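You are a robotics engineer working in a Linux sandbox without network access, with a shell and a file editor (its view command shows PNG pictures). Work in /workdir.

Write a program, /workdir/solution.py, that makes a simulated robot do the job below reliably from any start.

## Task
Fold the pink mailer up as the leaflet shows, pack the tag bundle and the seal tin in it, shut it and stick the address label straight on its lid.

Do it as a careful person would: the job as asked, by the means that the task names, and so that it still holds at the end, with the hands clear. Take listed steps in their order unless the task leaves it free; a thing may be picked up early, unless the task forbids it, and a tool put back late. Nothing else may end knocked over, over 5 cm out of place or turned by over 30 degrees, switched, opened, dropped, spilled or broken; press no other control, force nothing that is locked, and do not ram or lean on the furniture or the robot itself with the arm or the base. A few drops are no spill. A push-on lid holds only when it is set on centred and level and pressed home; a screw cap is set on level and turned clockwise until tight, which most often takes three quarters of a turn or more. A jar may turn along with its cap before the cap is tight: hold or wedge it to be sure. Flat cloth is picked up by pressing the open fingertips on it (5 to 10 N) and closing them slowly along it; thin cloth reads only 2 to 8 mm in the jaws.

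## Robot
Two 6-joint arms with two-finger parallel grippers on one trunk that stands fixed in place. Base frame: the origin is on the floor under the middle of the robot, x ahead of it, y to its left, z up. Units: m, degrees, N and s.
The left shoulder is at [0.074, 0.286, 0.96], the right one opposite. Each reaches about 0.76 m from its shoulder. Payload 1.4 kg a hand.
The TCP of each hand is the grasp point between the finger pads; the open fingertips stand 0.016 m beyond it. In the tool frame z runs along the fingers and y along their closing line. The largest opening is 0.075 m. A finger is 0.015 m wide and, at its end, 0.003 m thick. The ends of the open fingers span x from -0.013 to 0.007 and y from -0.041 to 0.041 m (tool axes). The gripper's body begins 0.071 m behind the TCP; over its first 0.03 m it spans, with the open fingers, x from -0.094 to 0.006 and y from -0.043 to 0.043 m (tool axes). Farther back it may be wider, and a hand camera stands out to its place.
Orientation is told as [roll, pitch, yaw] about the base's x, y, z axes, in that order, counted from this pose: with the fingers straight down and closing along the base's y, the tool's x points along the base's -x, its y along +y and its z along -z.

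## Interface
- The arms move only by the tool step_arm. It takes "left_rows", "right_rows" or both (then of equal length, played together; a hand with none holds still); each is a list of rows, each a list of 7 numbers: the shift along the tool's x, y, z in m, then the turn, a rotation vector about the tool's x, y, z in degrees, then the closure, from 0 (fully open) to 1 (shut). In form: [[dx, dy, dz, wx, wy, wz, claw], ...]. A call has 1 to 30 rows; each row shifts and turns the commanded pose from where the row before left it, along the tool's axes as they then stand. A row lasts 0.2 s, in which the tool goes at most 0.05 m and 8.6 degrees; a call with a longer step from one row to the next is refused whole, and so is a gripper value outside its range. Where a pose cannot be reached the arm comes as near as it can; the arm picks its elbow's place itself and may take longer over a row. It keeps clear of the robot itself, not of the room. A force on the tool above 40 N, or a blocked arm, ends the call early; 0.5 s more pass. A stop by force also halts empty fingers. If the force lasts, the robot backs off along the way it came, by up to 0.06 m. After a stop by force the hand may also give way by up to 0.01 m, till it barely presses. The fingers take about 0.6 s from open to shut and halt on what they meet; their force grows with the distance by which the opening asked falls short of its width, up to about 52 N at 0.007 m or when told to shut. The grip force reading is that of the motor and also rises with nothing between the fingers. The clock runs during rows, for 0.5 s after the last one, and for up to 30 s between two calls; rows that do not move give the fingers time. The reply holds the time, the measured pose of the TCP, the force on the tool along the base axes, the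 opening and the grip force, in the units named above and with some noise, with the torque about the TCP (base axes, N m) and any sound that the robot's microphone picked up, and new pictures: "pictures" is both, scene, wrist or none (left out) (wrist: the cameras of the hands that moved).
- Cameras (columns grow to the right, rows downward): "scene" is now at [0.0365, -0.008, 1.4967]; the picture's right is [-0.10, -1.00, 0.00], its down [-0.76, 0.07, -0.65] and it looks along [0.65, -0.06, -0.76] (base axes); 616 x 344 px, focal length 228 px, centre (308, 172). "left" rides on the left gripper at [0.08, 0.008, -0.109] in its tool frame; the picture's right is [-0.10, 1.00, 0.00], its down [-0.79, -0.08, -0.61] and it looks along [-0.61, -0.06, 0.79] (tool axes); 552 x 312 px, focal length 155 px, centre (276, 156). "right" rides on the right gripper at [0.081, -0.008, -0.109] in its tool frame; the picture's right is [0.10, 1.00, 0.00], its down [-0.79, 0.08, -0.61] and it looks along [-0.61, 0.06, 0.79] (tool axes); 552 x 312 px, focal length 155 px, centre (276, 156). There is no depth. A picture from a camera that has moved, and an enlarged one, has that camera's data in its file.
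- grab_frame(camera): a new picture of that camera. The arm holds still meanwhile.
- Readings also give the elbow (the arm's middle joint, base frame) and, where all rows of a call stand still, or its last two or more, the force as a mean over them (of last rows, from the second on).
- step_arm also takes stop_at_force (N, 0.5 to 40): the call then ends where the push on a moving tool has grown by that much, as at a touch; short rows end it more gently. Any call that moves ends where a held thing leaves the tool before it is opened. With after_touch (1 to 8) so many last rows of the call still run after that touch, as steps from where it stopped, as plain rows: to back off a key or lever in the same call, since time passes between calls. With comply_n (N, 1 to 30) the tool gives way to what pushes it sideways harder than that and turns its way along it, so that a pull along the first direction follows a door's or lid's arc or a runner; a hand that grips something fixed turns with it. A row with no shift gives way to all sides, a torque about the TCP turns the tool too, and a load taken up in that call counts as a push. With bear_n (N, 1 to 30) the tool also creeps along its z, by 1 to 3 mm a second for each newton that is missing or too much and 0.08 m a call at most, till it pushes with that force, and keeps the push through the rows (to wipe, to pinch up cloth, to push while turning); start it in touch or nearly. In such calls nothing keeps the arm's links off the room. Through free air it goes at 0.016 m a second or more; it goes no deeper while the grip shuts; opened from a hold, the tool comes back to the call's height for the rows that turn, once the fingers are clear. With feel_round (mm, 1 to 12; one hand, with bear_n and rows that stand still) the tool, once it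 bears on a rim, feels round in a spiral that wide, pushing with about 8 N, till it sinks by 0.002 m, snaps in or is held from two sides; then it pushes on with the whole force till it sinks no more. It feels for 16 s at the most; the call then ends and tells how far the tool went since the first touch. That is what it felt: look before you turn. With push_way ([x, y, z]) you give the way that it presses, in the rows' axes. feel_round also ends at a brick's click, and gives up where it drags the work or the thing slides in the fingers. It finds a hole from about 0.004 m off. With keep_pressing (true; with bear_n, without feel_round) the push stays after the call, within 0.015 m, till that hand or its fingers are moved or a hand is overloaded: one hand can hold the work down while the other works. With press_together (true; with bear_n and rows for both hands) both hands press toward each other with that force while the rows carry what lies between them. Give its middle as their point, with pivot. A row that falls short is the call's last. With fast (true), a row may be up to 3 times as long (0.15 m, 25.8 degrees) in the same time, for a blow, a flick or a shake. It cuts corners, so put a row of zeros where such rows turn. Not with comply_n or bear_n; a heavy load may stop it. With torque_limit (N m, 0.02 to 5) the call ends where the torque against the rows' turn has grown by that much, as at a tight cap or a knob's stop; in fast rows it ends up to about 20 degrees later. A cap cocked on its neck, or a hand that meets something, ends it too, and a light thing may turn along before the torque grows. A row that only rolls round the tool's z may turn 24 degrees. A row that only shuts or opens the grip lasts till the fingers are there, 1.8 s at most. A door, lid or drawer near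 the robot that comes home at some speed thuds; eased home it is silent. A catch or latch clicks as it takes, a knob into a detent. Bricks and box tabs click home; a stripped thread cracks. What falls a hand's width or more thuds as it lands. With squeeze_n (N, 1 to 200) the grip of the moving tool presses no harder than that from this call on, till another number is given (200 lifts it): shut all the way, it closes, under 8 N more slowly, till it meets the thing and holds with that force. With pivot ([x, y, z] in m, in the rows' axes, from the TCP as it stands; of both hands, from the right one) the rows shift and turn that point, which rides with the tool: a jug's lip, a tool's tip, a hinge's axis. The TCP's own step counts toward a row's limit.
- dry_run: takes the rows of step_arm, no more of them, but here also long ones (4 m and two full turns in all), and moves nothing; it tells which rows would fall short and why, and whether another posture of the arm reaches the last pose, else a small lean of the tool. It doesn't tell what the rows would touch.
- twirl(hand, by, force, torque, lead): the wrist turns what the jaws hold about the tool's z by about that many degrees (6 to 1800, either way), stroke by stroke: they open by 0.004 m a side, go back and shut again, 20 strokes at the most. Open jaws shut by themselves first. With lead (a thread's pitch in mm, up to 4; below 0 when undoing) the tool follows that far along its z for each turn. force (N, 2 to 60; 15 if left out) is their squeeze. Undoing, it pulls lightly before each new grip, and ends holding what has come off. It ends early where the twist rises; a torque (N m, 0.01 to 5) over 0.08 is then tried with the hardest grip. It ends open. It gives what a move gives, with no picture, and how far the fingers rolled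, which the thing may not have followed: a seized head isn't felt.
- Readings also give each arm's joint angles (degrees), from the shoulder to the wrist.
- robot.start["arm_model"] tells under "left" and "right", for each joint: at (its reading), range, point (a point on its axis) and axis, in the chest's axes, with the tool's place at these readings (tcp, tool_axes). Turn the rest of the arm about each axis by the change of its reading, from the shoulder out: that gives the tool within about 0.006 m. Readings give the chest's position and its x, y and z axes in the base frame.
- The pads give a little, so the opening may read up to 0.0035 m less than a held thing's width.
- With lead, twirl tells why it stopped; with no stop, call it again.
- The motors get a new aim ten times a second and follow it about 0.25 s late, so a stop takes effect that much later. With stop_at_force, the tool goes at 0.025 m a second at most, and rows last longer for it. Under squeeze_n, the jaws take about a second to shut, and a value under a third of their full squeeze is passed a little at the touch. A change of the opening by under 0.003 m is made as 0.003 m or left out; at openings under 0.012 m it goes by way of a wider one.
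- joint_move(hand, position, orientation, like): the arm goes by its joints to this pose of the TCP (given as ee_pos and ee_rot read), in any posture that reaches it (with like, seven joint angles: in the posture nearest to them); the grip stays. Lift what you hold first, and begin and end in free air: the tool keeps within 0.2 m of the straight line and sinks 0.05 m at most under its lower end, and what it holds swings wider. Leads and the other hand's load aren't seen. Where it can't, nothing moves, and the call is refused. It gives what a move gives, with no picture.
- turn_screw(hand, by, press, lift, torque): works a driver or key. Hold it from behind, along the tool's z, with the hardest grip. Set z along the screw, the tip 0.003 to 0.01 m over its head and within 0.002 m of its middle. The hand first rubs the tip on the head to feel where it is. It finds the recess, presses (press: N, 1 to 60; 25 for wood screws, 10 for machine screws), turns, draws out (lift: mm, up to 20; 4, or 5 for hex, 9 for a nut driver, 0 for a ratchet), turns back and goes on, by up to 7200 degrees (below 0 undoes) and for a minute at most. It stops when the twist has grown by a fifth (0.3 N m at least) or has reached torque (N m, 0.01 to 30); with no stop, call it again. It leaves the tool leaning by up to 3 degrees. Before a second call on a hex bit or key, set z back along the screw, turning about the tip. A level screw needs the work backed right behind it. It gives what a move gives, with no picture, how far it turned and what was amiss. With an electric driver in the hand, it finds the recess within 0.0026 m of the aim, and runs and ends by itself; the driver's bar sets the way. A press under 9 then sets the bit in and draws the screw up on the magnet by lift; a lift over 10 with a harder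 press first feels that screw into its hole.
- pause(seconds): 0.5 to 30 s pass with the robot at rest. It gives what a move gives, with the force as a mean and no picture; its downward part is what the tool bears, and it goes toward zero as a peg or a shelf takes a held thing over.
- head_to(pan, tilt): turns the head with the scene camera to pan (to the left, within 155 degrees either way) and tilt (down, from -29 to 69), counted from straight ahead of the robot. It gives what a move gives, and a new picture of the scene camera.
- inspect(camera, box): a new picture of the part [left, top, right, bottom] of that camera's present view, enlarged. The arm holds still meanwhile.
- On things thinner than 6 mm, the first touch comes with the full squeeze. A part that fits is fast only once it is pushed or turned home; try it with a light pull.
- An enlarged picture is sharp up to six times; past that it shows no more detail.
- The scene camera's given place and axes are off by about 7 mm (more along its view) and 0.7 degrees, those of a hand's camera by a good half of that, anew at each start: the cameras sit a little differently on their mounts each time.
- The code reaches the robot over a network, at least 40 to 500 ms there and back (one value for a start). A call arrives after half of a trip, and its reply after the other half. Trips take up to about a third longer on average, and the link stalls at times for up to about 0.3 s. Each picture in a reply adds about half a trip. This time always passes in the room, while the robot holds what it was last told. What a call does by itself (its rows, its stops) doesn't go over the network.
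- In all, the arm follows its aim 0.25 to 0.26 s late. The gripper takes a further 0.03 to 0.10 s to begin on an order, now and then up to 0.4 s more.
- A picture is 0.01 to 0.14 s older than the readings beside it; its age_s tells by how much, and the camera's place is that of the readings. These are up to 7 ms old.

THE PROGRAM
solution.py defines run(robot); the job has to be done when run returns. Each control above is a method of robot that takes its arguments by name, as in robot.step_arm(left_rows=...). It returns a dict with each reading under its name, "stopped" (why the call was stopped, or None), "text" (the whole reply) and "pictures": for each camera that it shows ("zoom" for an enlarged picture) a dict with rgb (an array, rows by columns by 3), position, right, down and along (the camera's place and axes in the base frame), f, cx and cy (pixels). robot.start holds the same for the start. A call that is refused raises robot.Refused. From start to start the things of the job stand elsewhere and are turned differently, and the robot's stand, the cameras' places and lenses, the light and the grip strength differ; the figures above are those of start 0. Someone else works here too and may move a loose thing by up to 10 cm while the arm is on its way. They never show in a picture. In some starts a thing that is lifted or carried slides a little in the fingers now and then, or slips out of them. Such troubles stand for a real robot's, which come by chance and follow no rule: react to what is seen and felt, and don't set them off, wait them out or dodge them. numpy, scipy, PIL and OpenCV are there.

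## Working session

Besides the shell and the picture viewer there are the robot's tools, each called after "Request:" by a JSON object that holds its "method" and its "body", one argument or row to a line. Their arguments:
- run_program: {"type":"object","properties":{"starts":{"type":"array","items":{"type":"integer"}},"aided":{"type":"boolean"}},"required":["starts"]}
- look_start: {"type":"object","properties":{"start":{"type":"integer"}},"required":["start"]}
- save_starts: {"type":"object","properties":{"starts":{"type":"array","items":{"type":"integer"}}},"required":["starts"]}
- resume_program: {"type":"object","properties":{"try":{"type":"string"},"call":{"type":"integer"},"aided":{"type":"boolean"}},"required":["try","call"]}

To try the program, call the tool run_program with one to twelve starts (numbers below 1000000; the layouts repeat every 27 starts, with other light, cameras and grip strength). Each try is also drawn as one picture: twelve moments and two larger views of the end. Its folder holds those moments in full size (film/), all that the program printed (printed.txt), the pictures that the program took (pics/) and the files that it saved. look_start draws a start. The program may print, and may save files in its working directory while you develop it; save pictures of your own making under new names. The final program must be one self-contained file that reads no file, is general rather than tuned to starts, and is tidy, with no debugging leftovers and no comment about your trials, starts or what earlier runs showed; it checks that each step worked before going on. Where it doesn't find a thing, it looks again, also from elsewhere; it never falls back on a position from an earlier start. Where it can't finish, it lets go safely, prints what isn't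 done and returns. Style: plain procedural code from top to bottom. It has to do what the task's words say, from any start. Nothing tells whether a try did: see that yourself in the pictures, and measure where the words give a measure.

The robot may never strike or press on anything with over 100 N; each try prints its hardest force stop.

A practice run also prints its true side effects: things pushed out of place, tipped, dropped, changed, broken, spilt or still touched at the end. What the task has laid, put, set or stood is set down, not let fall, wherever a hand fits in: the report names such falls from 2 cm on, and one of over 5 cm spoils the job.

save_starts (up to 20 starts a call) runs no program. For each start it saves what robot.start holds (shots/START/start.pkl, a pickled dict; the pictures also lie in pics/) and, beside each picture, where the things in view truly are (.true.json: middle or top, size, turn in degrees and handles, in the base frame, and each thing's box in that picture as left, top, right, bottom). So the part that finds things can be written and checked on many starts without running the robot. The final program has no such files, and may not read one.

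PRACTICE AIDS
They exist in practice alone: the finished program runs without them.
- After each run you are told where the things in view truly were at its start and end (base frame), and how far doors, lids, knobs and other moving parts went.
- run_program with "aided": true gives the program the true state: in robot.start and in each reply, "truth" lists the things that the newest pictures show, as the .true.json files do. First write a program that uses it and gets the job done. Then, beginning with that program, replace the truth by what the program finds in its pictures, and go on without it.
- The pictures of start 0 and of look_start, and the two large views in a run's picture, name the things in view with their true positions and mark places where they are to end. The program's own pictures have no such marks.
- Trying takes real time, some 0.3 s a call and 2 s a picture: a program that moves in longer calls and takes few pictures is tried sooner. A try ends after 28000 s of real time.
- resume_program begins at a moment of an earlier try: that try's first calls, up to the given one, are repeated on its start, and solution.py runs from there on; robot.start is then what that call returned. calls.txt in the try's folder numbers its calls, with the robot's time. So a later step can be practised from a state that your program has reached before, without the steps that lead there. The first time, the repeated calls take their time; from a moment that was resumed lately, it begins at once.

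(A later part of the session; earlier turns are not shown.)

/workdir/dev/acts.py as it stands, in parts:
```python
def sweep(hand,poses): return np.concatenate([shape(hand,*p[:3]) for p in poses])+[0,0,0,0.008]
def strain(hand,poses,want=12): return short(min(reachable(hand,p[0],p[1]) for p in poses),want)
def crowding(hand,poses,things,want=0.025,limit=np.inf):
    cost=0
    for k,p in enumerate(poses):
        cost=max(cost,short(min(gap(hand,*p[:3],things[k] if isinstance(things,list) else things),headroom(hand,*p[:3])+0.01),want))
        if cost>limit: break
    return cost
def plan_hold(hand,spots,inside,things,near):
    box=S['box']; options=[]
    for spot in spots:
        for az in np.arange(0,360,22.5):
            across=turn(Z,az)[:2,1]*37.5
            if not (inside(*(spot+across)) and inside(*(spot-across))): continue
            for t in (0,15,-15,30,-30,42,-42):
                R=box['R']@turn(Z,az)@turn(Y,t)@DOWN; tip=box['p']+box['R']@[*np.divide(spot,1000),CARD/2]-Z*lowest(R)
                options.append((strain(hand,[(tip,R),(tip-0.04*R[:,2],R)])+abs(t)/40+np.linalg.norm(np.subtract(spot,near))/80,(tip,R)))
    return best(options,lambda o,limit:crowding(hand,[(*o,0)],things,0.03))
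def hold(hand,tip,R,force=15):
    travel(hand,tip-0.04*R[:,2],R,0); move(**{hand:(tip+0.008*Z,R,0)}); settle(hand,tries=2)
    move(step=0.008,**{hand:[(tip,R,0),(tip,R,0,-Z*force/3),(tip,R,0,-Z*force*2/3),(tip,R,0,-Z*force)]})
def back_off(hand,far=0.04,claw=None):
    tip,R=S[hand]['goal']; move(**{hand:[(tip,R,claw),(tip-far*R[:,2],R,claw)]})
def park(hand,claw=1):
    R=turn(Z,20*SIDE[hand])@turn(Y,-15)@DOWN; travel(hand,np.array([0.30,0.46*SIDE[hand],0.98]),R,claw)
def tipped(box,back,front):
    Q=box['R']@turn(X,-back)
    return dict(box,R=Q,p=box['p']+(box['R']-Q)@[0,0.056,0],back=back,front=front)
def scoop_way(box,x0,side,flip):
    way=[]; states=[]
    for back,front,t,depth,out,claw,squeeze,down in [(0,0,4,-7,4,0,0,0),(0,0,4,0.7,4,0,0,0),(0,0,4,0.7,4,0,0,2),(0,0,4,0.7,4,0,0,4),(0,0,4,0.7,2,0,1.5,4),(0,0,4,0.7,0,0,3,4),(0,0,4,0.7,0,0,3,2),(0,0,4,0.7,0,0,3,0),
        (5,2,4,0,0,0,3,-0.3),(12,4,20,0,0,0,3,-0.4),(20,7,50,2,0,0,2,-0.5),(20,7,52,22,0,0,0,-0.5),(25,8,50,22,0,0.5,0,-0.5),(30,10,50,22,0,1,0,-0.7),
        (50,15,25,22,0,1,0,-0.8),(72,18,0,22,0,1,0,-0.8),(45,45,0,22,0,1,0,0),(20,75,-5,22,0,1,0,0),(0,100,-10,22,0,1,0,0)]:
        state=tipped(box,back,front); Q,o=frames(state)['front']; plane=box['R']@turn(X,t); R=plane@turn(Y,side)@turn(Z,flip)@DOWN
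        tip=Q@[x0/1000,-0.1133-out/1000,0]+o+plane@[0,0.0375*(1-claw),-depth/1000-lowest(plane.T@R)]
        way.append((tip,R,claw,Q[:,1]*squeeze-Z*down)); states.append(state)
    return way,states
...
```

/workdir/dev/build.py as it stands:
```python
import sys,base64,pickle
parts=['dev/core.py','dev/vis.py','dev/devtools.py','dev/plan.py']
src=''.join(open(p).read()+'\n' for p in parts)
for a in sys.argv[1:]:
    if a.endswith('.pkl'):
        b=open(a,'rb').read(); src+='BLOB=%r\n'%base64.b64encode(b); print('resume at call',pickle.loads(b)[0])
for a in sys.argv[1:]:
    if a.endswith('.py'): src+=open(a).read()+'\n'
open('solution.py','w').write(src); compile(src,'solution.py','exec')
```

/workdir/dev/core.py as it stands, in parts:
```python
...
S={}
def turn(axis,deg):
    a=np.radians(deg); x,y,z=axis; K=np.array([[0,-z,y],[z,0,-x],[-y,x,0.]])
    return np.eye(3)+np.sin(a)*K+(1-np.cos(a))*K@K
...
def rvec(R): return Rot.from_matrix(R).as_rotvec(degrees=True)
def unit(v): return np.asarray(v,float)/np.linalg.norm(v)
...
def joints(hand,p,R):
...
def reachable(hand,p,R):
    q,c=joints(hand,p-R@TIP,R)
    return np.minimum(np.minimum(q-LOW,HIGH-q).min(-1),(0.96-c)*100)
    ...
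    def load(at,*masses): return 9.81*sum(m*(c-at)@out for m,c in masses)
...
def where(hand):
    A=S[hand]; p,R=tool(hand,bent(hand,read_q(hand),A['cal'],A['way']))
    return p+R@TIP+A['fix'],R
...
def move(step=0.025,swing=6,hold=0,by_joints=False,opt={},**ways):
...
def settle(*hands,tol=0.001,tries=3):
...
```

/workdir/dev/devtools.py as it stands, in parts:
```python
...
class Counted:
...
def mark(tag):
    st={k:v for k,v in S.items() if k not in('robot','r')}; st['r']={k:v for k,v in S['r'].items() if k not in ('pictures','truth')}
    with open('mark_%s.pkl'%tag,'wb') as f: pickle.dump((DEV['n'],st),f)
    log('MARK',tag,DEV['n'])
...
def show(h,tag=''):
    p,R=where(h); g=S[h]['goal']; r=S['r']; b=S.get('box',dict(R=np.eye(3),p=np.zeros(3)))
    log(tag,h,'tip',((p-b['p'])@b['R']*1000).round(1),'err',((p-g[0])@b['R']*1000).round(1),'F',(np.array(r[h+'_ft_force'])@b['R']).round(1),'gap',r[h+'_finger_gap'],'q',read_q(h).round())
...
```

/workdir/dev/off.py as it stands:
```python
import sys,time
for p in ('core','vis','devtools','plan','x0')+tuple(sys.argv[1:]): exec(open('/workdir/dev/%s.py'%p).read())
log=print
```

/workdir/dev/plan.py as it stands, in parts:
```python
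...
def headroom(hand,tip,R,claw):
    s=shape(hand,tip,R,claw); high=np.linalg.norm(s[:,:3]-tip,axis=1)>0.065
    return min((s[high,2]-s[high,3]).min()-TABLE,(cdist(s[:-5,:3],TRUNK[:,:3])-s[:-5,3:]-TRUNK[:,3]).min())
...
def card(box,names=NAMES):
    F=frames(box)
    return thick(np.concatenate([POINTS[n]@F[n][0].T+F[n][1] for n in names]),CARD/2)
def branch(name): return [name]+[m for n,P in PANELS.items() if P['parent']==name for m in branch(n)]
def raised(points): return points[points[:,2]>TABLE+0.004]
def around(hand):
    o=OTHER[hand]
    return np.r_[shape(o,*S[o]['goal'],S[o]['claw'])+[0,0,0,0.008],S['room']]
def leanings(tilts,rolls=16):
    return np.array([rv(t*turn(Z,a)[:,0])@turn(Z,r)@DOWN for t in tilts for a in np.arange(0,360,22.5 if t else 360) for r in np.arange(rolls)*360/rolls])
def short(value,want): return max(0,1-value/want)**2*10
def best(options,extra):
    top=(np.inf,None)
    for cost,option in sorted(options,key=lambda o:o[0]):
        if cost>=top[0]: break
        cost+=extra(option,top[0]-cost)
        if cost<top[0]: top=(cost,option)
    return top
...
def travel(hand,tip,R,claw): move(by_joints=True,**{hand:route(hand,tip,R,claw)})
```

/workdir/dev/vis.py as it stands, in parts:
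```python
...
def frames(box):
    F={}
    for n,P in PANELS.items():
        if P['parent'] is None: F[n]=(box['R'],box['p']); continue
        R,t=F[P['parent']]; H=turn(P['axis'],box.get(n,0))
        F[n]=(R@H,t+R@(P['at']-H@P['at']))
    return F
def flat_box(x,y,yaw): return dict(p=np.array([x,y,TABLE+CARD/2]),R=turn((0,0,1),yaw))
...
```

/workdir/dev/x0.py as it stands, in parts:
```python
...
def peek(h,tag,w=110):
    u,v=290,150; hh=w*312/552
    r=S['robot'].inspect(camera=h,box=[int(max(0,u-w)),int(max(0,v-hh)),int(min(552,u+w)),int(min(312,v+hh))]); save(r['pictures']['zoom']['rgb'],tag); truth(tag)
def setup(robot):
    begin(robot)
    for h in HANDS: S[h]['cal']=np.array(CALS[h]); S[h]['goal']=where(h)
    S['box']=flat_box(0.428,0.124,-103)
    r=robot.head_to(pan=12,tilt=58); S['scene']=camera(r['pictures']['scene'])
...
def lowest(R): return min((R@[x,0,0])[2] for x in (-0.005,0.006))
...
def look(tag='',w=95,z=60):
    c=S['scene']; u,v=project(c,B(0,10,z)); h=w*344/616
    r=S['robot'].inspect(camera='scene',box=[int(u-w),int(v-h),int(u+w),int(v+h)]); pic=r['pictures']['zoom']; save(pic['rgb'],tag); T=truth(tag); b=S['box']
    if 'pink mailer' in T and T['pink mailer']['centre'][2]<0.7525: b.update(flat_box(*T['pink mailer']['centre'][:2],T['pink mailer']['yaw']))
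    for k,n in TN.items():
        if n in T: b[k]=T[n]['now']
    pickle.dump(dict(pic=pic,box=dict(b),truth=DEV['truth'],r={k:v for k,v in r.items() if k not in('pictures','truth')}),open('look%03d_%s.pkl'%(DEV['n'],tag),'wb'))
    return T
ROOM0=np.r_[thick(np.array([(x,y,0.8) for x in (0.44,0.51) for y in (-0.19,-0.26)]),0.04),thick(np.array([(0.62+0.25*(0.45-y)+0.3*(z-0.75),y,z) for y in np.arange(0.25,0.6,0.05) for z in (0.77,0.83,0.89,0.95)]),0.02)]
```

```bash
cd /workdir; python3 - <<'E'
s=open('dev/acts.py').read()
s=s[:s.index('def scoop_way')]
s+='''SCOOP=[(0,4,-7,4,0,0,0),(0,4,0.7,4,0,0,0),(0,4,0.7,4,0,0,2),(0,4,0.7,4,0,0,4),(0,4,0.7,2,0,1.5,4),(0,4,0.7,0,0,3,4),(0,4,0.7,0,0,3,2),(0,4,0.7,0,0,3,0),
    (0.17,11,0,0,0,3,-0.3),(0.4,36,0,0,0,3,-0.4),(0.67,75,2,0,0,2,-0.5),(0.67,79,22,0,0,0,-0.5),(0.85,84,22,0,0.5,0,-0.5),(1,90,22,0,1,0,-0.7)]
def scoop_way(name,edge,az,side,flip,lifted,folds):
    way=[]; states=[]
    for state,(_,rel,depth,out,claw,squeeze,down) in [(lifted(s[0]),s) for s in SCOOP]+[(f,SCOOP[-1][:5]+(0,0)) for f in folds]:
        Q,o=frames(state)[name]; F=Q@turn(Z,az); plane=F@turn(X,rel); R=plane@turn(Y,side)@turn(Z,flip)@DOWN
        tip=Q@[*np.divide(edge,1000),0]+o-F[:,1]*out/1000+plane@[0,0.0375*(1-claw),-depth/1000-lowest(plane.T@R)]
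        way.append((tip,R,claw,F[:,1]*squeeze-Z*down)); states.append(state)
    return way,states
def plan_scoop(hand,name,edges,az,lifted,folds):
    options=[]
    for k,edge in enumerate(edges):
        for side in (0,8,-8,16,-16,24,-24):
            for flip in (0,180):
                way,states=scoop_way(name,edge,az,side,flip,lifted,folds); options.append((strain(hand,way)+(side/14)**2+k/10,(way,states,edge,side,flip)))
    return best(options,lambda o,limit:crowding(hand,o[0],[np.r_[S['room'],card(s,[n for n in NAMES if n not in (name,'fearL','fearR','topL','topR')])] for s in o[1]],0.012,limit))
def front_plan(hand):
    box=S['box']
    c,(way,states,edge,*par)=plan_scoop(hand,'front',[(x,-113.3) for x in (-30,30,-50,50)],0,lambda u:tipped(box,30*u,10*u),[tipped(box,*a) for a in ((20,45),(8,75),(0,100))])
    things=np.r_[sweep(hand,way),raised(card(states[13])),S['room']]
    c2,o=plan_hold(OTHER[hand],[np.array((x,y)) for x in (-40,0,20,40,60,80) for y in (80,90)],lambda x,y:abs(x)<120 and 70<y<103,things,(edge[0],85))
    log('front',hand,round(c,2),edge,par,'hold',round(c2,2),rel(*o))
    return way,o
def rel(p,R): return ((p-S['box']['p'])@S['box']['R']*1000).round(),'lean',(-R[:,2]@S['box']['R']).round(2),'x',(R[:,0]@S['box']['R']).round(2)
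def on_floor(x,y): return abs(x)<195 and abs(y)<48
def wing_plan(hand):
    box=S['box']
    c,(way,states,edge,*par)=plan_scoop(hand,'wingL',[(-127.4,y) for y in (176,188)],-90,lambda u:dict(box,back=25*u,lid=14*u,wingL=30*u),[dict(box,back=b,lid=l,wingL=w) for b,l,w in ((55,10,30),(80,5,25),(100,0,20))])
    things=np.r_[sweep(hand,way),raised(np.concatenate([card(s) for s in states[13:]])),S['room']]
    c2,o=plan_hold(OTHER[hand],[np.array((x,y)) for x in (0,30,60,90,120,150) for y in (-20,0,20)],on_floor,things,(0,20))
    log('wing',hand,round(c,2),edge,par,'hold',round(c2,2),rel(*o))
    return way,o
def scoop(hand,way,dbg=False):
    tip,R=way[0][:2]; travel(hand,tip+0.03*Z,R,0); move(**{hand:way[0]}); settle(hand,tries=2)
    move(step=0.004,hold=1,**{hand:way[1:4]}); move(step=0.004,hold=1,**{hand:way[4:7]})
    for k in range(7,14):
        move(step=0.006,swing=4,**{hand:way[k]})
        if dbg and k in dbg: show(hand,k); peek(hand,'s%d'%k,130)
def drag(hand,x,y,yaw,force=12):
    box=S['box']; goal=flat_box(x,y,yaw); options=[]; Q=goal['R']@box['R'].T; w=rvec(Q)
    for spot in ((0,0),(0,-40),(0,40),(-40,0),(40,0)):
        for az in np.arange(0,360,15):
            for t in (0,15,-15,30,-30):
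                R=box['R']@turn(Z,az)@turn(Y,t)@DOWN; at=box['R']@[*np.divide(spot,1000),CARD/2]-Z*lowest(R)
                way=[(box['p']+f*(goal['p']-box['p'])+rv(f*w)@at,rv(f*w)@R,0) for f in (0,0.5,1)]
                options.append((strain(hand,way,20)+abs(t)/30+np.linalg.norm(spot)/100,way))
    c,way=best(options,lambda o,limit:crowding(hand,o,around(hand)))
    hold(hand,*way[0][:2],force); pull=(goal['p']-box['p'])/(np.linalg.norm(goal['p']-box['p'])+0.03*np.linalg.norm(np.radians(w))+1e-6)*0.22*force
    move(step=0.012,swing=4,hold=1,**{hand:[(*p,pull-Z*force) for p in way]}); show(hand,'dragged')
    move(**{hand:[(None,None,0,-Z*force),(None,None,0,-Z*force/2)]}); back_off(hand)
'''
open('dev/acts.py','w').write(s)
E
cat > /tmp/t.py <<'E'
exec(open('/workdir/dev/off.py').read()); exec(open('/workdir/dev/acts.py').read())
S.update(pickle.load(open('/workdir/runs/013_start0/mark_a.pkl','rb'))[1]); S['room']=ROOM0
for pose in ((0.428,0.124,-103),(0.38,0.13,-90),(0.38,0.13,-75),(0.38,0.13,-60),(0.38,0.2,-90),(0.38,0.2,-105)):
  S['box']=flat_box(*pose); print(pose)
  front_plan('left'); S['box']['front']=55; wing_plan('left')
E
python3 /tmp/t.py
```

```text
(0.428, 0.124, -103)
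front left 3.71 (30, -113.3) [-8, 0] hold 41.95 (array([80., 90.,  2.]), 'lean', array([-0.  , -0.26,  0.97]), 'x', array([-0.  , -0.97, -0.26]))
wing left 374.98 (-127.4, 176) [-8, 0] hold 3.4 (array([150., -20.,   1.]), 'lean', array([0., 0., 1.]), 'x', array([0.38, 0.92, 0.  ]))
(0.38, 0.13, -90)
front left 3.89 (-30, -113.3) [8, 0] hold 33.87 (array([80., 90.,  2.]), 'lean', array([-0.  , -0.26,  0.97]), 'x', array([-0.  , -0.97, -0.26]))
wing left 215.15 (-127.4, 176) [-8, 180] hold 3.79 (array([ 30., -20.,   5.]), 'lean', array([-0.  , -0.67,  0.74]), 'x', array([-0.  , -0.74, -0.67]))
(0.38, 0.13, -75)
front left 3.7 (-30, -113.3) [-8, 0] hold 25.93 (array([80., 90.,  4.]), 'lean', array([-0.  , -0.5 ,  0.87]), 'x', array([-0.  , -0.87, -0.5 ]))
wing left 29.41 (-127.4, 176) [-8, 180] hold 3.66 (array([ -0., -20.,   5.]), 'lean', array([-0.  , -0.67,  0.74]), 'x', array([-0.  , -0.74, -0.67]))
(0.38, 0.13, -60)
front left 3.7 (-30, -113.3) [-8, 0] hold 30.3 (array([80., 90.,  4.]), 'lean', array([-0.  , -0.5 ,  0.87]), 'x', array([-0.  , -0.87, -0.5 ]))
wing left 55.6 (-127.4, 188) [-16, 180] hold 3.66 (array([  0., -20.,   5.]), 'lean', array([-0.  , -0.67,  0.74]), 'x', array([-0.  , -0.74, -0.67]))
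(0.38, 0.2, -90)
front left 4.19 (50, -113.3) [8, 0] hold 81.45 (array([60., 90.,  5.]), 'lean', array([-0.  , -0.67,  0.74]), 'x', array([-0.  , -0.74, -0.67]))
wing left 200.13 (-127.4, 176) [0, 180] hold 3.4 (array([150., -20.,   1.]), 'lean', array([0., 0., 1.]), 'x', array([0.38, 0.92, 0.  ]))
(0.38, 0.2, -105)
front left 4.51 (-50, -113.3) [-16, 180] hold 23.78 (array([80., 90.,  5.]), 'lean', array([-0.  , -0.67,  0.74]), 'x', array([-0.  , -0.74, -0.67]))
wing left 297.87 (-127.4, 188) [0, 0] hold 3.4 (array([150., -20.,   1.]), 'lean', array([0., 0., 1.]), 'x', array([0.38, 0.92, 0.  ]))
```

```bash
cd /workdir; cat >> dev/off.py <<'E'
def why(hand,way,things=None):
    print('  reach',[int(reachable(hand,*p[:2])) for p in way]); print('  head',[int(1000*headroom(hand,*p[:3])) for p in way])
    if things is not None: print('  gap',[int(1000*gap(hand,*p[:3],things[k] if isinstance(things,list) else things)) for k,p in enumerate(way)])
    k=np.argmin([reachable(hand,*p[:2]) for p in way]); print('  worst q',k,joints(hand,way[k][0]-way[k][1]@TIP,way[k][1]))
E
cat > /tmp/t.py <<'E'
exec(open('/workdir/dev/off.py').read()); exec(open('/workdir/dev/acts.py').read())
S.update(pickle.load(open('/workdir/runs/013_start0/mark_a.pkl','rb'))[1]); S['room']=ROOM0
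for pose in ((0.38,0.13,-90),(0.38,0.13,-70)):
  S['box']=flat_box(*pose); print(pose)
  way,o=front_plan('left'); why('left',way,S['room']); why('right',[(*o,0)]*len(way),[sweep('left',[p]) for p in way]);why('right',[(*o,0)],raised(card(tipped(S['box'],30,10))))
  S['box']['front']=55; way,o=wing_plan('left'); why('left',way,S['room'])
E
python3 /tmp/t.py
```

```text
(0.38, 0.13, -90)
front left 3.89 (-30, -113.3) [8, 0] hold 33.87 (array([80., 90.,  2.]), 'lean', array([-0.  , -0.26,  0.97]), 'x', array([-0.  , -0.97, -0.26]))
  reach [49, 49, 49, 49, 49, 49, 49, 49, 50, 40, 26, 24, 24, 24, 39, 48, 32]
  head [36, 28, 28, 28, 28, 28, 28, 28, 46, 63, 7, 9, 13, 9, 74, 99, 82]
  gap [146, 140, 140, 140, 140, 140, 140, 140, 154, 208, 230, 228, 228, 228, 222, 183, 134]
  worst q 11 (array([-59.7929,  12.047 ,  58.9804,  -5.277 ,  48.2655,  37.2784]), np.float64(-0.7098114250986695))
  reach [5, 5, 5, 5, 5, 5, 5, 5, 5, 5, 5, 5, 5, 5, 5, 5, 5]
  head [47, 47, 47, 47, 47, 47, 47, 47, 47, 47, 47, 47, 47, 47, 47, 47, 47]
  gap [-13, -15, -15, -15, -17, -19, -19, -19, -15, 3, 52, 40, 39, 46, 22, -12, -21]
  worst q 0 (array([ 40.8045,  71.581 , -50.9127,  57.8664,  -9.7374,  39.8246]), np.float64(0.9038847638481653))
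  reach [5]
  head [47]
  gap [24]
  worst q 0 (array([ 40.8045,  71.581 , -50.9127,  57.8664,  -9.7374,  39.8246]), np.float64(0.9038847638481653))
wing left 215.15 (-127.4, 176) [-8, 180] hold 3.79 (array([ 30., -20.,   5.]), 'lean', array([-0.  , -0.67,  0.74]), 'x', array([-0.  , -0.74, -0.67]))
  reach [-39, -39, -39, -39, -39, -39, -39, -39, -15, 17, 25, 21, 27, 25, 19, 9, 1]
  head [36, 28, 28, 28, 28, 28, 28, 28, 49, 70, 76, 63, 76, 64, 56, 35, 19]
  gap [-5, -8, -8, -8, -8, -8, -8, -8, 12, 8, 12, 22, 18, 33, 118, 165, 176]
  worst q 0 (array([ -6.3927,  85.0484, -76.2392,  88.7229,  -4.8268,  -5.795 ]), np.float64(1.3567243611601176))
(0.38, 0.13, -70)
front left 3.7 (-30, -113.3) [-8, 0] hold 25.49 (array([80., 90.,  4.]), 'lean', array([-0.  , -0.5 ,  0.87]), 'x', array([-0.  , -0.87, -0.5 ]))
  reach [43, 42, 42, 42, 42, 43, 43, 43, 44, 38, 31, 29, 30, 30, 38, 47, 46]
  head [47, 39, 39, 39, 39, 39, 39, 39, 57, 73, 6, 10, 11, 7, 72, 112, 95]
  gap [217, 212, 212, 212, 212, 212, 212, 212, 217, 212, 207, 210, 209, 209, 210, 213, 215]
  worst q 11 (array([-62.3799,  13.4099,  53.5264,   1.3498,  49.2092,  21.5827]), np.float64(-0.6396480841279069))
  reach [25, 25, 25, 25, 25, 25, 25, 25, 25, 25, 25, 25, 25, 25, 25, 25, 25]
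  head [52, 52, 52, 52, 52, 52, 52, 52, 52, 52, 52, 52, 52, 52, 52, 52, 52]
  gap [9, 8, 8, 8, 8, 7, 7, 7, 10, 30, 54, 50, 60, 61, 29, 4, -15]
  worst q 0 (array([ 43.8785,  63.3481, -31.4418,  30.2627, -11.6773,  20.9759]), np.float64(0.7096029465653713))
  reach [25]
  head [52]
  gap [-15]
  worst q 0 (array([ 43.8785,  63.3481, -31.4418,  30.2627, -11.6773,  20.9759]), np.float64(0.7096029465653713))
wing left 22.61 (-127.4, 188) [-8, 180] hold 3.66 (array([  0., -20.,   5.]), 'lean', array([-0.  , -0.67,  0.74]), 'x', array([-0.  , -0.74, -0.67]))
  reach [-3, -3, -3, -3, -3, -4, -4, -4, 17, 45, 33, 30, 30, 28, 30, 12, -3]
  head [36, 28, 28, 28, 28, 28, 28, 28, 51, 73, 81, 68, 83, 72, 67, 47, 6]
  gap [16, 11, 11, 11, 10, 10, 10, 10, 15, 39, 36, 43, 46, 59, 148, 193, 205]
  worst q 5 (array([  1.5129,  85.4624, -76.2392,  87.1357,  -6.2948, -17.8572]), np.float64(1.002791695757511))
```

```bash
cd /workdir; cat > /tmp/t.py <<'E'
exec(open('/workdir/dev/off.py').read())
import json,glob
for k in range(27):
    T={}
    for f in glob.glob('/workdir/shots/%d/pics/*.true.json'%k)+glob.glob('/workdir/shots/%d/*.true.json'%k):
        j=json.load(open(f))
        for t in (j if isinstance(j,list) else j.get('things',j)): T[t['name']]=t
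    g=lambda n:(' '.join('%4d'%round(1000*v) for v in T[n].get('centre',T[n].get('top'))[:2])+' %4d'%T[n]['yaw']) if n in T else '      -       '
    if k==0: print(list(T))
    print('%2d'%k,'|'.join(g(n) for n in ('pink mailer','swap goods board','label feeder','address label','tag bundle','seal tin')))
E
python3 /tmp/t.py; cat dev/topdown.py
```

```text
['pink mailer', 'tag bundle', 'pink mailer inside', 'seal tin', 'address label', 'pink mailer right front ear', 'pink mailer front wall', 'pink mailer right outer wall', 'pink mailer right wall top', 'pink mailer right inner wall', 'pink mailer right back ear', 'pink mailer left front ear', 'pink mailer back wall', 'pink mailer left outer wall', 'pink mailer left wall top', 'label feeder']
 0  428  124 -103|      -       | 476 -223  -18| 464 -262  -18| 436 -348  -18| 412 -421  -18
 1  473  279  -24|      -       | 461 -150   33| 483 -184   33| 532 -260   33| 574 -325   33
 2  400   95 -115|      -       |      -       | 459 -259   75| 546 -283   75| 621 -303   75
 3  440  185  -89| 417 -259 -165| 439 -342 -165| 428 -303 -165| 405 -216 -165| 386 -141 -165
 4  462  206 -123|      -       |      -       | 546 -135   81| 636 -149   81| 712 -161   81
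 5  468  205  -88|      -       | 520 -176   19| 533 -214   19| 563 -299   19| 589 -372   19
 6  457  295  -67|      -       |      -       | 572  -84   38| 627 -156   38| 675 -216   38
 7  415  256 -106|      -       |      -       | 520 -235 -171| 506 -145 -171| 495  -69 -171
 8  343  175  -96|      -       |      -       | 488 -251 -178| 485 -161 -178| 483  -84 -178
 9  466   95  -59|      -       | 465 -181   29| 485 -217   29| 529 -296   29| 567 -363   29
10  363  185 -104| 490 -182 -106| 572 -205 -106| 533 -194 -106| 446 -170 -106| 372 -149 -106
11  455   35  -88|      -       |      -       |      -       | 707 -144 -179| 706  -67 -179
12  377  214 -128| 413 -291   19| 385 -210   19| 398 -248   19| 427 -334   19| 451 -407   19
13  398  198 -128|      -       |      -       | 594 -165    5| 602 -255    5| 609 -332    5
14  464   89  -75| 507 -225  -75| 591 -203  -75| 551 -213  -75| 464 -236  -75| 389 -255  -75
15  342  173  -91|      -       |      -       | 448 -208   47| 515 -269   47| 571 -322   47
16  445  118 -119| 469 -310  144| 419 -380  144| 442 -347  144| 495 -273  144| 540 -211  144
17  377  166 -164|      -       |      -       | 554 -258  -12| 535 -347  -12| 519 -422  -12
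18  355   10 -105|      -       |      -       | 589 -289  -24| 552 -371  -24| 521 -442  -24
19  473  228  -83|      -       | 514 -103    8| 520 -143    8| 532 -232    8| 543 -309    8
20  333  152 -107|      -       |      -       | 397 -218   53| 469 -272   53| 530 -318   53
21  441  218  -87|      -       |      -       | 559 -104  109| 645  -75  109| 718  -50  109
22  442  269  -21|      -       |      -       | 617  -85   20| 648 -170   20| 675 -242   20
23  474  174 -103|      -       | 476 -278  122| 511 -257  122| 588 -210  122| 653 -169  122
24  443  227 -105|      -       |      -       | 644 -229  163| 670 -143  163| 693  -69  163
25  433  135  -70|      -       | 463 -389 -177| 461 -349 -177| 457 -258 -177| 454 -181 -177
26  504   99    4|      -       |      -       | 558 -270   87| 648 -276   87| 725 -280   87
exec(open('dev/core.py').read()); exec(open('dev/vis.py').read())
import pickle,sys
from PIL import Image
ims=[]
for s in map(int,sys.argv[1:]):
    st=pickle.load(open(f'shots/{s}/start.pkl','rb')); cam=camera(st['pictures']['scene'])
    xs=np.arange(0.95,0.10,-0.004); ys=np.arange(0.75,-0.65,-0.004)
    G=np.stack([*np.meshgrid(xs,ys,indexing='ij'),np.full((len(xs),len(ys)),0.75)],-1); uv=project(cam,G).astype('f4')
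    im=cv2.remap(cam['rgb'],uv[...,0],uv[...,1],cv2.INTER_LINEAR)
    for x in (0.2,0.4,0.6,0.8): im[int((0.95-x)/0.004),::4]=(0,255,255)
    for y in (-0.4,-0.2,0,0.2,0.4,0.6): im[::4,int((0.75-y)/0.004)]=(0,255,255)
    cv2.putText(im,str(s),(3,14),0,0.5,(255,255,0),2); ims.append(im)
while len(ims)%4: ims.append(ims[0]*0)
Image.fromarray(np.vstack([np.hstack(ims[k:k+4]) for k in range(0,len(ims),4)])).save('/tmp/m.png')
```

```bash
cd /workdir; python3 - <<'E'
s=open('dev/acts.py').read()
s=s.replace("0.012,limit))\ndef front_plan","0.004,limit))\ndef front_plan")
s=s.replace("[np.r_[S['room'],card(s,[n for n in NAMES if n not in (name,'fearL','fearR','topL','topR')])] for s in o[1]],0.004,limit))","S['room'],0.025,limit))")
s=s.replace("for x in (-40,0,20,40,60,80) for y in (80,90)]","for x in (-80,-60,-40,-20,0,20,40,60,80) for y in (82,)]")
s=s.replace("for x in (-30,30,-50,50)],0,","for x in (-30,30,-50,50)],0,").replace("((20,45),(8,75),(0,100))","((20,40),(8,70),(0,90))").replace("((55,10,30),(80,5,25),(100,0,20))","((55,10,35),(80,5,35),(100,0,30))")
open('dev/acts.py','w').write(s)
E
cat > /tmp/t.py <<'E'
exec(open('/workdir/dev/off.py').read()); exec(open('/workdir/dev/acts.py').read())
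S.update(pickle.load(open('/workdir/runs/013_start0/mark_a.pkl','rb'))[1]); S['room']=ROOM0
for c in ((0.40,0.10),(0.40,0.16),(0.38,0.22),(0.44,0.18)):
 for yaw in (-30,-45,-60):
  S['box']=flat_box(*c,yaw); out=[]; log=lambda *a:out.append('%s %s %s %s %s hold %s'%(a[0][0],a[1][0],a[2],a[3][0],a[4],a[6]))
  front_plan('right'); front_plan('left'); S['box']['front']=45; wing_plan('left'); print(c,yaw,' | '.join(out))
E
python3 /tmp/t.py
```

```text
(0.4, 0.1) -30 f r 0.0 -30 [0, 180] hold 1.23 | f l 0.48 -30 [-8, 0] hold 85.56 | w l 27.7 -127.4 [-24, 180] hold 1.94
(0.4, 0.1) -45 f r 0.0 -30 [0, 0] hold 1.23 | f l 0.0 -30 [0, 0] hold 86.0 | w l 47.42 -127.4 [-24, 180] hold 1.94
(0.4, 0.1) -60 f r 0.1 30 [0, 180] hold 3.64 | f l 0.0 -30 [0, 0] hold 47.34 | w l 68.45 -127.4 [-16, 180] hold 1.94
(0.4, 0.16) -30 f r 0.66 -30 [0, 180] hold 1.44 | f l 0.0 -30 [0, 0] hold 41.51 | w l 66.63 -127.4 [-24, 180] hold 1.94
(0.4, 0.16) -45 f r 0.19 30 [0, 0] hold 1.47 | f l 0.0 -30 [0, 0] hold 75.13 | w l 81.8 -127.4 [-24, 180] hold 1.94
(0.4, 0.16) -60 f r 0.63 50 [8, 0] hold 1.67 | f l 0.0 -30 [0, 0] hold 61.48 | w l 64.24 -127.4 [-16, 180] hold 1.94
(0.38, 0.22) -30 f r 83.49 50 [-8, 180] hold 1.97 | f l 0.0 -30 [0, 0] hold 117.62 | w l 151.24 -127.4 [-24, 180] hold 1.94
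(0.38, 0.22) -45 f r 27.77 -30 [24, 0] hold 0.73 | f l 0.0 -30 [0, 0] hold 102.15 | w l 100.89 -127.4 [-24, 180] hold 1.94
(0.38, 0.22) -60 f r 2.66 50 [16, 0] hold 1.29 | f l 0.0 -30 [0, 0] hold 52.71 | w l 62.11 -127.4 [-16, 180] hold 1.94
(0.44, 0.18) -30 f r 56.75 50 [-24, 180] hold 2.9 | f l 0.0 -30 [0, 0] hold 94.36 | w l 33.62 -127.4 [-24, 180] hold 1.94
(0.44, 0.18) -45 f r 66.27 -50 [24, 0] hold 1.53 | f l 0.0 -30 [0, 0] hold 161.95 | w l 65.94 -127.4 [-16, 180] hold 1.94
(0.44, 0.18) -60 f r 2.8 50 [16, 0] hold 1.29 | f l 0.0 -30 [0, 0] hold 70.68 | w l 122.91 -127.4 [-8, 180] hold 1.94
```

```bash
cd /workdir; cat > /tmp/t.py <<'E'
exec(open('/workdir/dev/off.py').read()); exec(open('/workdir/dev/acts.py').read())
S.update(pickle.load(open('/workdir/runs/013_start0/mark_a.pkl','rb'))[1]); S['room']=ROOM0
box=S['box']=flat_box(0.40,0.13,-45)
for side in (0,8):
 for flip in (0,180):
  way,st=scoop_way('wingL',(-127.4,180),-90,side,flip,lambda u:dict(box,back=25*u,lid=14*u,wingL=30*u),[dict(box,back=b,lid=l,wingL=w) for b,l,w in ((55,10,35),(80,5,35),(100,0,30))])
  print(side,flip); why('left',way); print(np.array([joints('left',p[0]-p[1]@TIP,p[1])[0] for p in way[7:]]).round())
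E
python3 /tmp/t.py | head -34
```

```text
0 0
  reach [-18, -18, -18, -18, -17, -17, -17, -17, -16, -20, -28, -26, -30, -34, -47, -78, -89]
  head [41, 34, 34, 34, 34, 34, 34, 34, 45, 53, 43, 30, 34, 23, -18, -54, -54]
  worst q 16 (array([ -14.6806,  103.2063,   68.4582, -176.6458,   -0.6951, -171.3784]), np.float64(-0.8161119755621881))
[[  -0.   35.   20.   32.   -3.  135.]
 [  -2.   29.   28.   24.    1.  133.]
 [   1.   15.   50.   -3.   -7.  138.]
 [  14.   20.   73.  -54.  -35.  146.]
 [  14.   29.   70.  -64.  -38.  144.]
 [  14.   35.   73.  -76.  -35.  148.]
 [  16.   44.   74.  -88.  -37.  152.]
 [  -0.   66.   82. -134.  -12.  162.]
 [ -13.   92.   77. -165.    3.  176.]
 [ -15.  103.   68. -177.   -1. -171.]]
0 180
  reach [43, 45, 45, 45, 44, 44, 44, 44, 52, 51, 28, 30, 24, 21, 0, -57, -100]
  head [41, 34, 34, 34, 34, 34, 34, 34, 54, 74, 73, 60, 66, 50, 6, -48, -63]
  worst q 16 (array([ -21.578 ,   93.7928,   88.3239, -187.1268,    6.1762,    9.2226]), np.float64(-0.9639241262679054))
[[   8.   47.   -1.   42.   -3.  -37.]
 [   7.   39.    8.   35.   -1.  -38.]
 [  11.   23.   31.   10.  -12.  -33.]
 [  22.   16.   54.  -27.  -41.  -27.]
 [  22.   22.   53.  -35.  -44.  -30.]
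 [  22.   21.   58.  -43.  -42.  -27.]
 [  23.   23.   62.  -52.  -43.  -24.]
 [   8.   13.   83.  -81.  -20.  -16.]
 [ -11.   54.   93. -144.    0.   -4.]
 [ -22.   94.   88. -187.    6.    9.]]
8 0
  reach [-15, -15, -15, -15, -14, -14, -14, -14, -13, -17, -22, -19, -24, -28, -61, -82, -90]
  head [36, 28, 28, 28, 28, 28, 28, 28, 40, 47, 27, 19, 23, 11, -27, -40, -25]
  worst q 16 (array([ -13.026 ,  104.8102,   60.0877, -177.8099,   -3.4968, -171.9266]), np.float64(-0.7232917713910354))
[[  -3.   32.   28.   22.    3.  132.]
 [  -5.   27.   34.   14.    7.  131.]
```

```bash
cd /workdir; python3 - <<'E'
s=open('dev/acts.py').read()
a=s.index('def front_plan'); b=s.index('def rel(')
s=s[:a]+'''def front_plan(hand,top=68):
    box=S['box']
    c,(way,states,edge,*par)=plan_scoop(hand,'front',[(x,-113.3) for x in (30,-30,50,-50)],0,lambda u:tipped(box,30*u,10*u),[tipped(box,*a) for a in ((50,5),(top,0),(45,25),(20,55),(0,85))])
    things=np.r_[sweep(hand,way),raised(card(states[15])),S['room']]
    c2,o=plan_hold(OTHER[hand],[np.array((x,y)) for x in (-60,-40,-20,0,20,40,60) for y in (84,)],lambda x,y:abs(x)<120 and 70<y<100,things,(edge[0],85),0.02)
    log('front',hand,round(c,2),edge,par,'hold',round(c2,2),rel(*o))
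    return way,o
'''+s[b:]
a=s.index('def wing_plan'); b=s.index('def scoop(')
s=s[:a]+s[b:]
s=s.replace("def plan_hold(hand,spots,inside,things,near):","def plan_hold(hand,spots,inside,things,near,want=0.03):").replace("things,0.03))\ndef hold","things,want))\ndef hold")
s+='''WEDGE=np.array([(1,0,0,6),(-1,0,0.98,5),(0,1,0.3,3),(0,-1,0.3,3),(0,0,1,0),(0,0,-1,87)])/[1,1,1,1000]
TIPS=np.array([(x,y,0) for x in (-5,6) for y in (-3,3)])/1000
SPRING=43
def standoff(at,R,n,points):
    rate=WEDGE[:,:3]@R.T@n+1e-9; s=(WEDGE[:,3]-(points[:,:3]-at)@R@WEDGE[:,:3].T)/rate
    leave=np.where(rate>0,s,np.inf).min(1); hit=leave>np.where(rate<0,s,-np.inf).max(1); own=(TIPS@R.T@n).max()
    return own+CARD/2,max(0,leave[hit].max(initial=own)-own)
def plan_push(hand,name,spots,top,tilts=(0,15,30,45,60)):
    box=S['box']; a0=box.get(name,0); sign=np.sign(top-a0); moving=branch(name); P=PANELS[name]
    angles=np.linspace(a0,top,max(3,int(abs(top-a0)/20)+2)); rest=top-sign*min(SPRING,abs(top-a0)); options=[]; Rs=leanings(tilts,12)
    for k,(panel,*xy) in enumerate(spots):
        at=np.array([*xy,0])/1000; lever=np.linalg.norm(np.cross(P['axis'],at-P['at'])); stations=[]
        give=0 if panel==name else np.linalg.norm(np.cross(P['axis'],at-PANELS[panel]['at']))/lever
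        for a in [*angles,rest]:
            state=dict(box,**{name:a})
            if give: state[panel]=box.get(panel,0)+give*np.clip(a-(rest if len(stations)==len(angles) else a0),-SPRING,SPRING)
            Q,o=frames(state)[panel]; stations.append((Q@at+o,sign*Q[:,2],card(state,moving),np.r_[raised(card(state,[n for n in NAMES if n not in moving])),S['room']]))
        margin=np.min([reachable(hand,p-far*Rs[:,:,2],Rs) for p,*_ in (stations[0],stations[len(angles)//2],*stations[-2:]) for far in (0,0.04)],0)
        options+=[(short(m,12)+k/10+(1-R[:,2]@unit([0.3,-0.4*SIDE[hand],-1]))*2,(R,stations,lever)) for m,R in zip(margin,Rs) if m>1]
    def laid(R,stations):
        for p,n,own,_ in stations:
            near,more=standoff(p,R,n,own); yield p-n*(near+more),n,more
    def extra(option,limit):
        R,stations,_=option; cost=0
        for k,((tip,n,more),(_,_,own,things)) in enumerate(zip(laid(R,stations),stations)):
            cost=max(cost,short(tip[2]-TABLE,0.012)+more*(300 if k==len(angles)-1 else 40)+crowding(hand,[(tip,R,1)],things,0.014)+short(gap(hand,tip,R,1,own,False),0.02))
            if cost>limit: break
        return cost
    cost,option=best(options,extra)
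    if not option: return cost,None
    R,stations,lever=option; line=list(laid(R,stations)); moment=0.9*np.ptp(P['poly'][:2]@P['axis']+0) if False else CREASE*np.ptp(P['poly']@P['axis'])
    way=[(tip,R,1,n*moment/lever*min(1,abs(a-a0)/SPRING)) for (tip,n,_),a in zip(line,angles)]
    def clear(tip,n,_): return [(tip-n*0.012,R,1),(tip-n*0.012-0.045*R[:,2],R,1)]
    back=[w for w,a in zip(way[-2::-1],angles[-2::-1]) if sign*(a-rest)>8]
    return cost,dict(enter=clear(*line[0])[::-1],way=way,leave=[w[:3] for w in back]+[(line[-1][0],R,1)]+clear(*line[-1]),swept=np.concatenate([raised(s[2]) for s in stations]),at=stations[0][0],lever=lever,more=[round(1000*l[2]) for l in line])
CREASE=0.8
def fold(hand,name,spots,top,go=True):
    c,plan=plan_push(hand,name,spots,top); box=S['box']
    things=np.r_[sweep(hand,plan['enter']+plan['way']+plan['leave']),plan['swept'],raised(card(box)),S['room']]
    c2,o=plan_hold(OTHER[hand],[np.array((x,y)) for x in range(-160,161,20) for y in (-25,0,25)],on_floor,things,((plan['at']-box['p'])@box['R'])[:2]*[1000,0])
    log('fold',name,top,hand,round(c,2),'lever %.0f'%(1000*plan['lever']),plan['more'],rel(*plan['way'][0][:2]),'hold',round(c2,2),rel(*o))
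    if not go: return c+c2
    hold(OTHER[hand],*o); travel(hand,*plan['enter'][0]); move(**{hand:plan['enter'][1]}); settle(hand,tries=1)
    move(step=0.012,hold=1,**{hand:plan['way']}); show(hand,'top'); peek(hand,'top_'+name,140)
    move(step=0.012,**{hand:plan['leave']}); back_off(OTHER[hand])
'''
s=s.replace("0.9*np.ptp(P['poly'][:2]@P['axis']+0) if False else ","")
open('dev/acts.py','w').write(s)
E
cat > /tmp/t.py <<'E'
exec(open('/workdir/dev/off.py').read()); exec(open('/workdir/dev/acts.py').read())
S.update(pickle.load(open('/workdir/runs/013_start0/mark_a.pkl','rb'))[1]); S['room']=ROOM0
for c in ((0.40,0.10),(0.39,0.16)):
 for yaw in (-45,-60):
  S['box']=flat_box(*c,yaw); print(c,yaw); t=time.time()
  front_plan('right'); S['box'].update(front=45,back=30)
  fold('left','back',[('lid',x,y) for y in (125,150,180,210) for x in (-60,-30)],105,False); print(time.time()-t); S['box'].update(front=45,back=60)
  fold('left','back',[('back',x,105) for x in (-30,0,-60)]+[('lid',x,125) for x in (-60,-30)],135,False); S['box'].update(back=88)
  fold('right','front',[('front',x,-100) for x in (30,-30,55,-55)],135,False); print(time.time()-t)
E
python3 /tmp/t.py
```

```text
(0.4, 0.1) -45
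front right 0.0 (30, -113.3) [0, 0] hold 1.9 (array([-20.,  84.,   2.]), 'lean', array([0.  , 0.26, 0.97]), 'x', array([-0.  , -0.97,  0.26]))
fold back 105 left 1.24 lever 154 [7, 0, 0, 0, 0, 0] (array([-60., 197.,  65.]), 'lean', array([-0.8 ,  0.33,  0.5 ]), 'x', array([-0.02, -0.85,  0.53])) hold 13.07 (array([120.,   0.,   3.]), 'lean', array([ 0.46, -0.19,  0.87]), 'x', array([-0.8 ,  0.33,  0.5 ]))
3.1687169075012207
fold back 135 left 0.93 lever 69 [0, 0, 0, 0, 0, 0] (array([-60.,  96.,  56.]), 'lean', array([-0.61,  0.61,  0.5 ]), 'x', array([-0.05, -0.66,  0.75])) hold 13.07 (array([120.,   0.,   3.]), 'lean', array([ 0.46, -0.19,  0.87]), 'x', array([-0.8 ,  0.33,  0.5 ]))
fold front 135 right 0.19 lever 44 [2, 0, 0, 0, 0, 0, 0] (array([ 30., -92.,  26.]), 'lean', array([-0.  , -0.71,  0.71]), 'x', array([0.97, 0.18, 0.18])) hold 6.2 (array([-160.,   -0.,    4.]), 'lean', array([-0.62,  0.26,  0.74]), 'x', array([ 0.69, -0.28,  0.67]))
7.452029705047607
(0.4, 0.1) -60
front right 0.0 (30, -113.3) [0, 180] hold 2.36 (array([-40.,  84.,   2.]), 'lean', array([0.  , 0.26, 0.97]), 'x', array([-0.  , -0.97,  0.26]))
fold back 105 left 1.43 lever 154 [12, 5, 0, 0, 0, 5] (array([-60., 199.,  61.]), 'lean', array([-0.86,  0.11,  0.5 ]), 'x', array([ 0.2 , -0.83,  0.53])) hold 9.42 (array([160., -25.,   5.]), 'lean', array([ 0.26, -0.62,  0.74]), 'x', array([ 0.28, -0.69, -0.67]))
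3.0744516849517822
fold back 135 left 5.1 lever 69 [0, 0, 0, 0, 0, 0] (array([-60.,  97.,  56.]), 'lean', array([-0.75,  0.43,  0.5 ]), 'x', array([ 0.12, -0.65,  0.75])) hold 12.83 (array([120.,  -0.,   3.]), 'lean', array([ 0.46, -0.19,  0.87]), 'x', array([-0.8 ,  0.33,  0.5 ]))
fold front 135 right 0.23 lever 44 [3, 0, 0, 0, 0, 0, 0] (array([ 30., -94.,  25.]), 'lean', array([ 0.18, -0.68,  0.71]), 'x', array([0.89, 0.43, 0.18])) hold 5.36 (array([-160.,    0.,    5.]), 'lean', array([-0.67,  0.  ,  0.74]), 'x', array([-0.74,  0.  , -0.67]))
7.413446664810181
(0.39, 0.16) -45
front right 0.0 (30, -113.3) [0, 0] hold 1.9 (array([-20.,  84.,   2.]), 'lean', array([0.  , 0.26, 0.97]), 'x', array([-0.  , -0.97,  0.26]))
fold back 105 left 1.24 lever 154 [7, 0, 0, 0, 0, 0] (array([-60., 197.,  65.]), 'lean', array([-0.8 ,  0.33,  0.5 ]), 'x', array([-0.02, -0.85,  0.53])) hold 9.42 (array([160., -25.,   5.]), 'lean', array([ 0.26, -0.62,  0.74]), 'x', array([ 0.28, -0.69, -0.67]))
2.7098710536956787
fold back 135 left 1.84 lever 69 [0, 0, 0, 0, 0, 0] (array([-60.,  96.,  56.]), 'lean', array([-0.61,  0.61,  0.5 ]), 'x', array([-0.05, -0.66,  0.75])) hold 16.26 (array([120.,   0.,   4.]), 'lean', array([ 0.62, -0.26,  0.74]), 'x', array([-0.69,  0.28,  0.67]))
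fold front 135 right 0.19 lever 44 [2, 0, 0, 0, 0, 0, 0] (array([ 30., -92.,  26.]), 'lean', array([-0.  , -0.71,  0.71]), 'x', array([0.97, 0.18, 0.18])) hold 6.2 (array([-160.,   -0.,    4.]), 'lean', array([-0.62,  0.26,  0.74]), 'x', array([ 0.69, -0.28,  0.67]))
6.717427015304565
(0.39, 0.16) -60
front right 0.03 (30, -113.3) [0, 180] hold 2.32 (array([-40.,  84.,   2.]), 'lean', array([0.  , 0.26, 0.97]), 'x', array([-0.  , -0.97,  0.26]))
fold back 105 left 1.43 lever 154 [12, 5, 0, 0, 0, 5] (array([-60., 199.,  61.]), 'lean', array([-0.86,  0.11,  0.5 ]), 'x', array([ 0.2 , -0.83,  0.53])) hold 7.23 (array([160.,  -0.,   3.]), 'lean', array([ 0.46, -0.19,  0.87]), 'x', array([-0.8 ,  0.33,  0.5 ]))
2.5580971240997314
fold back 135 left 5.63 lever 49 [5, 0, 0, 0, 0, 0] (array([-60.,  90.,  37.]), 'lean', array([-0.75,  0.43,  0.5 ]), 'x', array([ 0.43, -0.25,  0.87])) hold 7.1 (array([160.,  -0.,   3.]), 'lean', array([ 0.46, -0.19,  0.87]), 'x', array([-0.8 ,  0.33,  0.5 ]))
fold front 135 right 0.23 lever 44 [3, 0, 0, 0, 0, 0, 0] (array([ 30., -94.,  25.]), 'lean', array([ 0.18, -0.68,  0.71]), 'x', array([0.89, 0.43, 0.18])) hold 4.24 (array([-160.,    0.,    2.]), 'lean', array([-0.26,  0.  ,  0.97]), 'x', array([ 0.97, -0.  ,  0.26]))
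6.397793769836426
```

```bash
cd /workdir; sed -i 's/near,want=0.03/near,want=0.02/' dev/acts.py; cat > dev/e16.py <<'E'
def run(robot):
    robot=Counted(robot); setup(robot); S['room']=ROOM0
    park('right'); park('left'); look('start',130)
    drag('left',0.40,0.11,-50); park('left'); look('dragged',130); mark('a')
    way,o=front_plan('right'); hold('left',*o); show('left','hold')
    scoop('right',way,(8,9,10,11,13))
    for k in range(14,len(way)):
        move(step=0.012,swing=4,right=way[k]); show('right',k); peek('right','f%d'%k,200)
    back_off('left'); move(right=(None,None,0.7),hold=3); back_off('right',0.05); park('right'); park('left'); look('front',110); mark('b')
E
python3 dev/build.py dev/x0.py dev/acts.py dev/e16.py
```

```text
(no output)
```

Request:
{"method": "run_program", "body": {
  "starts": [0],
  "aided": true
}}

```text
start 0: the program ran to its end; ended at 82 s after 53 calls; force stops 0; side effects: swap label feed tipped; picture: runs/022_start0/film.png
truly, at the start (base frame, m): pink mailer middle [0.428, 0.124, 0.751], turned -103.0 degrees; tag bundle middle [0.436, -0.348, 0.768], turned -18.0 degrees; pink mailer inside top [0.432, 0.123, 0.752], turned -103.0 degrees; seal tin middle [0.412, -0.421, 0.767], turned -18.0 degrees; address label middle [0.464, -0.262, 0.834], turned -18.0 degrees; pink mailer right front ear middle [0.322, 0.038, 0.751], turned to -0.0 degrees (shut 90.0, open 0.0); pink mailer front wall middle [0.345, 0.143, 0.751], turned to 0.0 degrees (shut 90.0, open 0.0); pink mailer right outer wall middle [0.401, 0.012, 0.751], turned to -0.0 degrees (shut 90.0, open 0.0); pink mailer right wall top middle [0.394, -0.019, 0.751], turned to 0.0 degrees (shut 90.0, open 0.0); pink mailer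 right inner wall middle [0.387, -0.049, 0.751], turned to 0.0 degrees (shut 90.0, open 0.0); pink mailer right back ear middle [0.484, -0.001, 0.751], turned to 0.0 degrees (shut 90.0, open 0.0); pink mailer left front ear middle [0.371, 0.248, 0.751], turned to -0.0 degrees (shut 90.0, open 0.0); pink mailer back wall middle [0.511, 0.104, 0.751], turned to -0.0 degrees (shut 90.0, open 0.0); pink mailer left outer wall middle [0.454, 0.236, 0.751], turned to -0.0 degrees (shut 90.0, open 0.0); pink mailer left wall top middle [0.461, 0.266, 0.751], turned to 0.0 degrees (shut 90.0, open 0.0); label feeder middle [0.476, -0.223, 0.796], turned -18.0 degrees
truly, at the end (base frame, m): pink mailer middle [0.418, 0.11, 0.751], turned -101.0 degrees; tag bundle middle [0.434, -0.355, 0.768], turned -18.0 degrees; pink mailer inside top [0.421, 0.11, 0.752], turned -101.0 degrees; seal tin middle [0.412, -0.422, 0.767], turned -18.0 degrees; address label middle [0.434, -0.365, 0.804], turned -18.0 degrees; label feeder middle [0.452, -0.31, 0.82], turned -18.0 degrees; swap goods board middle [0.45, -0.306, 0.754], turned -18.0 degrees; desk top right drawer middle [0.512, -0.512, 0.636], slid to 0.0 (shut 0.0, open 0.33); pink mailer left inner wall middle [0.452, 0.284, 0.751], turned to -0.0 degrees (shut 90.0, open 0.0); pink mailer left front ear middle [0.356, 0.232, 0.751], turned to 0.0 degrees (shut 90.0, open 0.0); pink mailer left wall top middle [0.446, 0.254, 0.751], turned to 0.0 degrees (shut 90.0, open 0.0); pink mailer left outer wall middle [0.44, 0.223, 0.751], turned to 0.0 degrees (shut 90.0, open 0.0); pink mailer front wall middle [0.335, 0.127, 0.751], turned to -0.0 degrees (shut 90.0, open 0.0); pink mailer left back ear middle [0.52, 0.201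, 0.751], turned to -0.0 degrees (shut 90.0, open 0.0); tall mug middle [0.714, -0.723, 0.813], turned -78.0 degrees; desk top left drawer middle [0.512, 0.589, 0.636], slid to 0.0 (shut 0.0, open 0.33)
truly, parts that move: pink mailer right front ear turns from 90 (shut) to 0 (open) degrees: -0 at the start, -0 to -0 on the way, 0 at the end; pink mailer front wall turns from 90 (shut) to 0 (open) degrees: 0 at the start, 0 to 0 on the way, -0 at the end; pink mailer right outer wall turns from 90 (shut) to 0 (open) degrees: -0 at the start, -0 to -0 on the way, 0 at the end; pink mailer right wall top turns from 90 (shut) to 0 (open) degrees: 0 at the start, 0 to 0 on the way, -0 at the end; pink mailer right inner wall turns from 90 (shut) to 0 (open) degrees: 0 at the start, 0 to 0 on the way, -0 at the end; pink mailer right back ear turns from 90 (shut) to 0 (open) degrees: 0 at the start, 0 to 0 on the way, 0 at the end; pink mailer left front ear turns from 90 (shut) to 0 (open) degrees: -0 at the start, -0 to -0 on the way, 0 at the end; pink mailer back wall turns from 90 (shut) to 0 (open) degrees: -0 at the start, -0 to -0 on the way, 0 at the end
```

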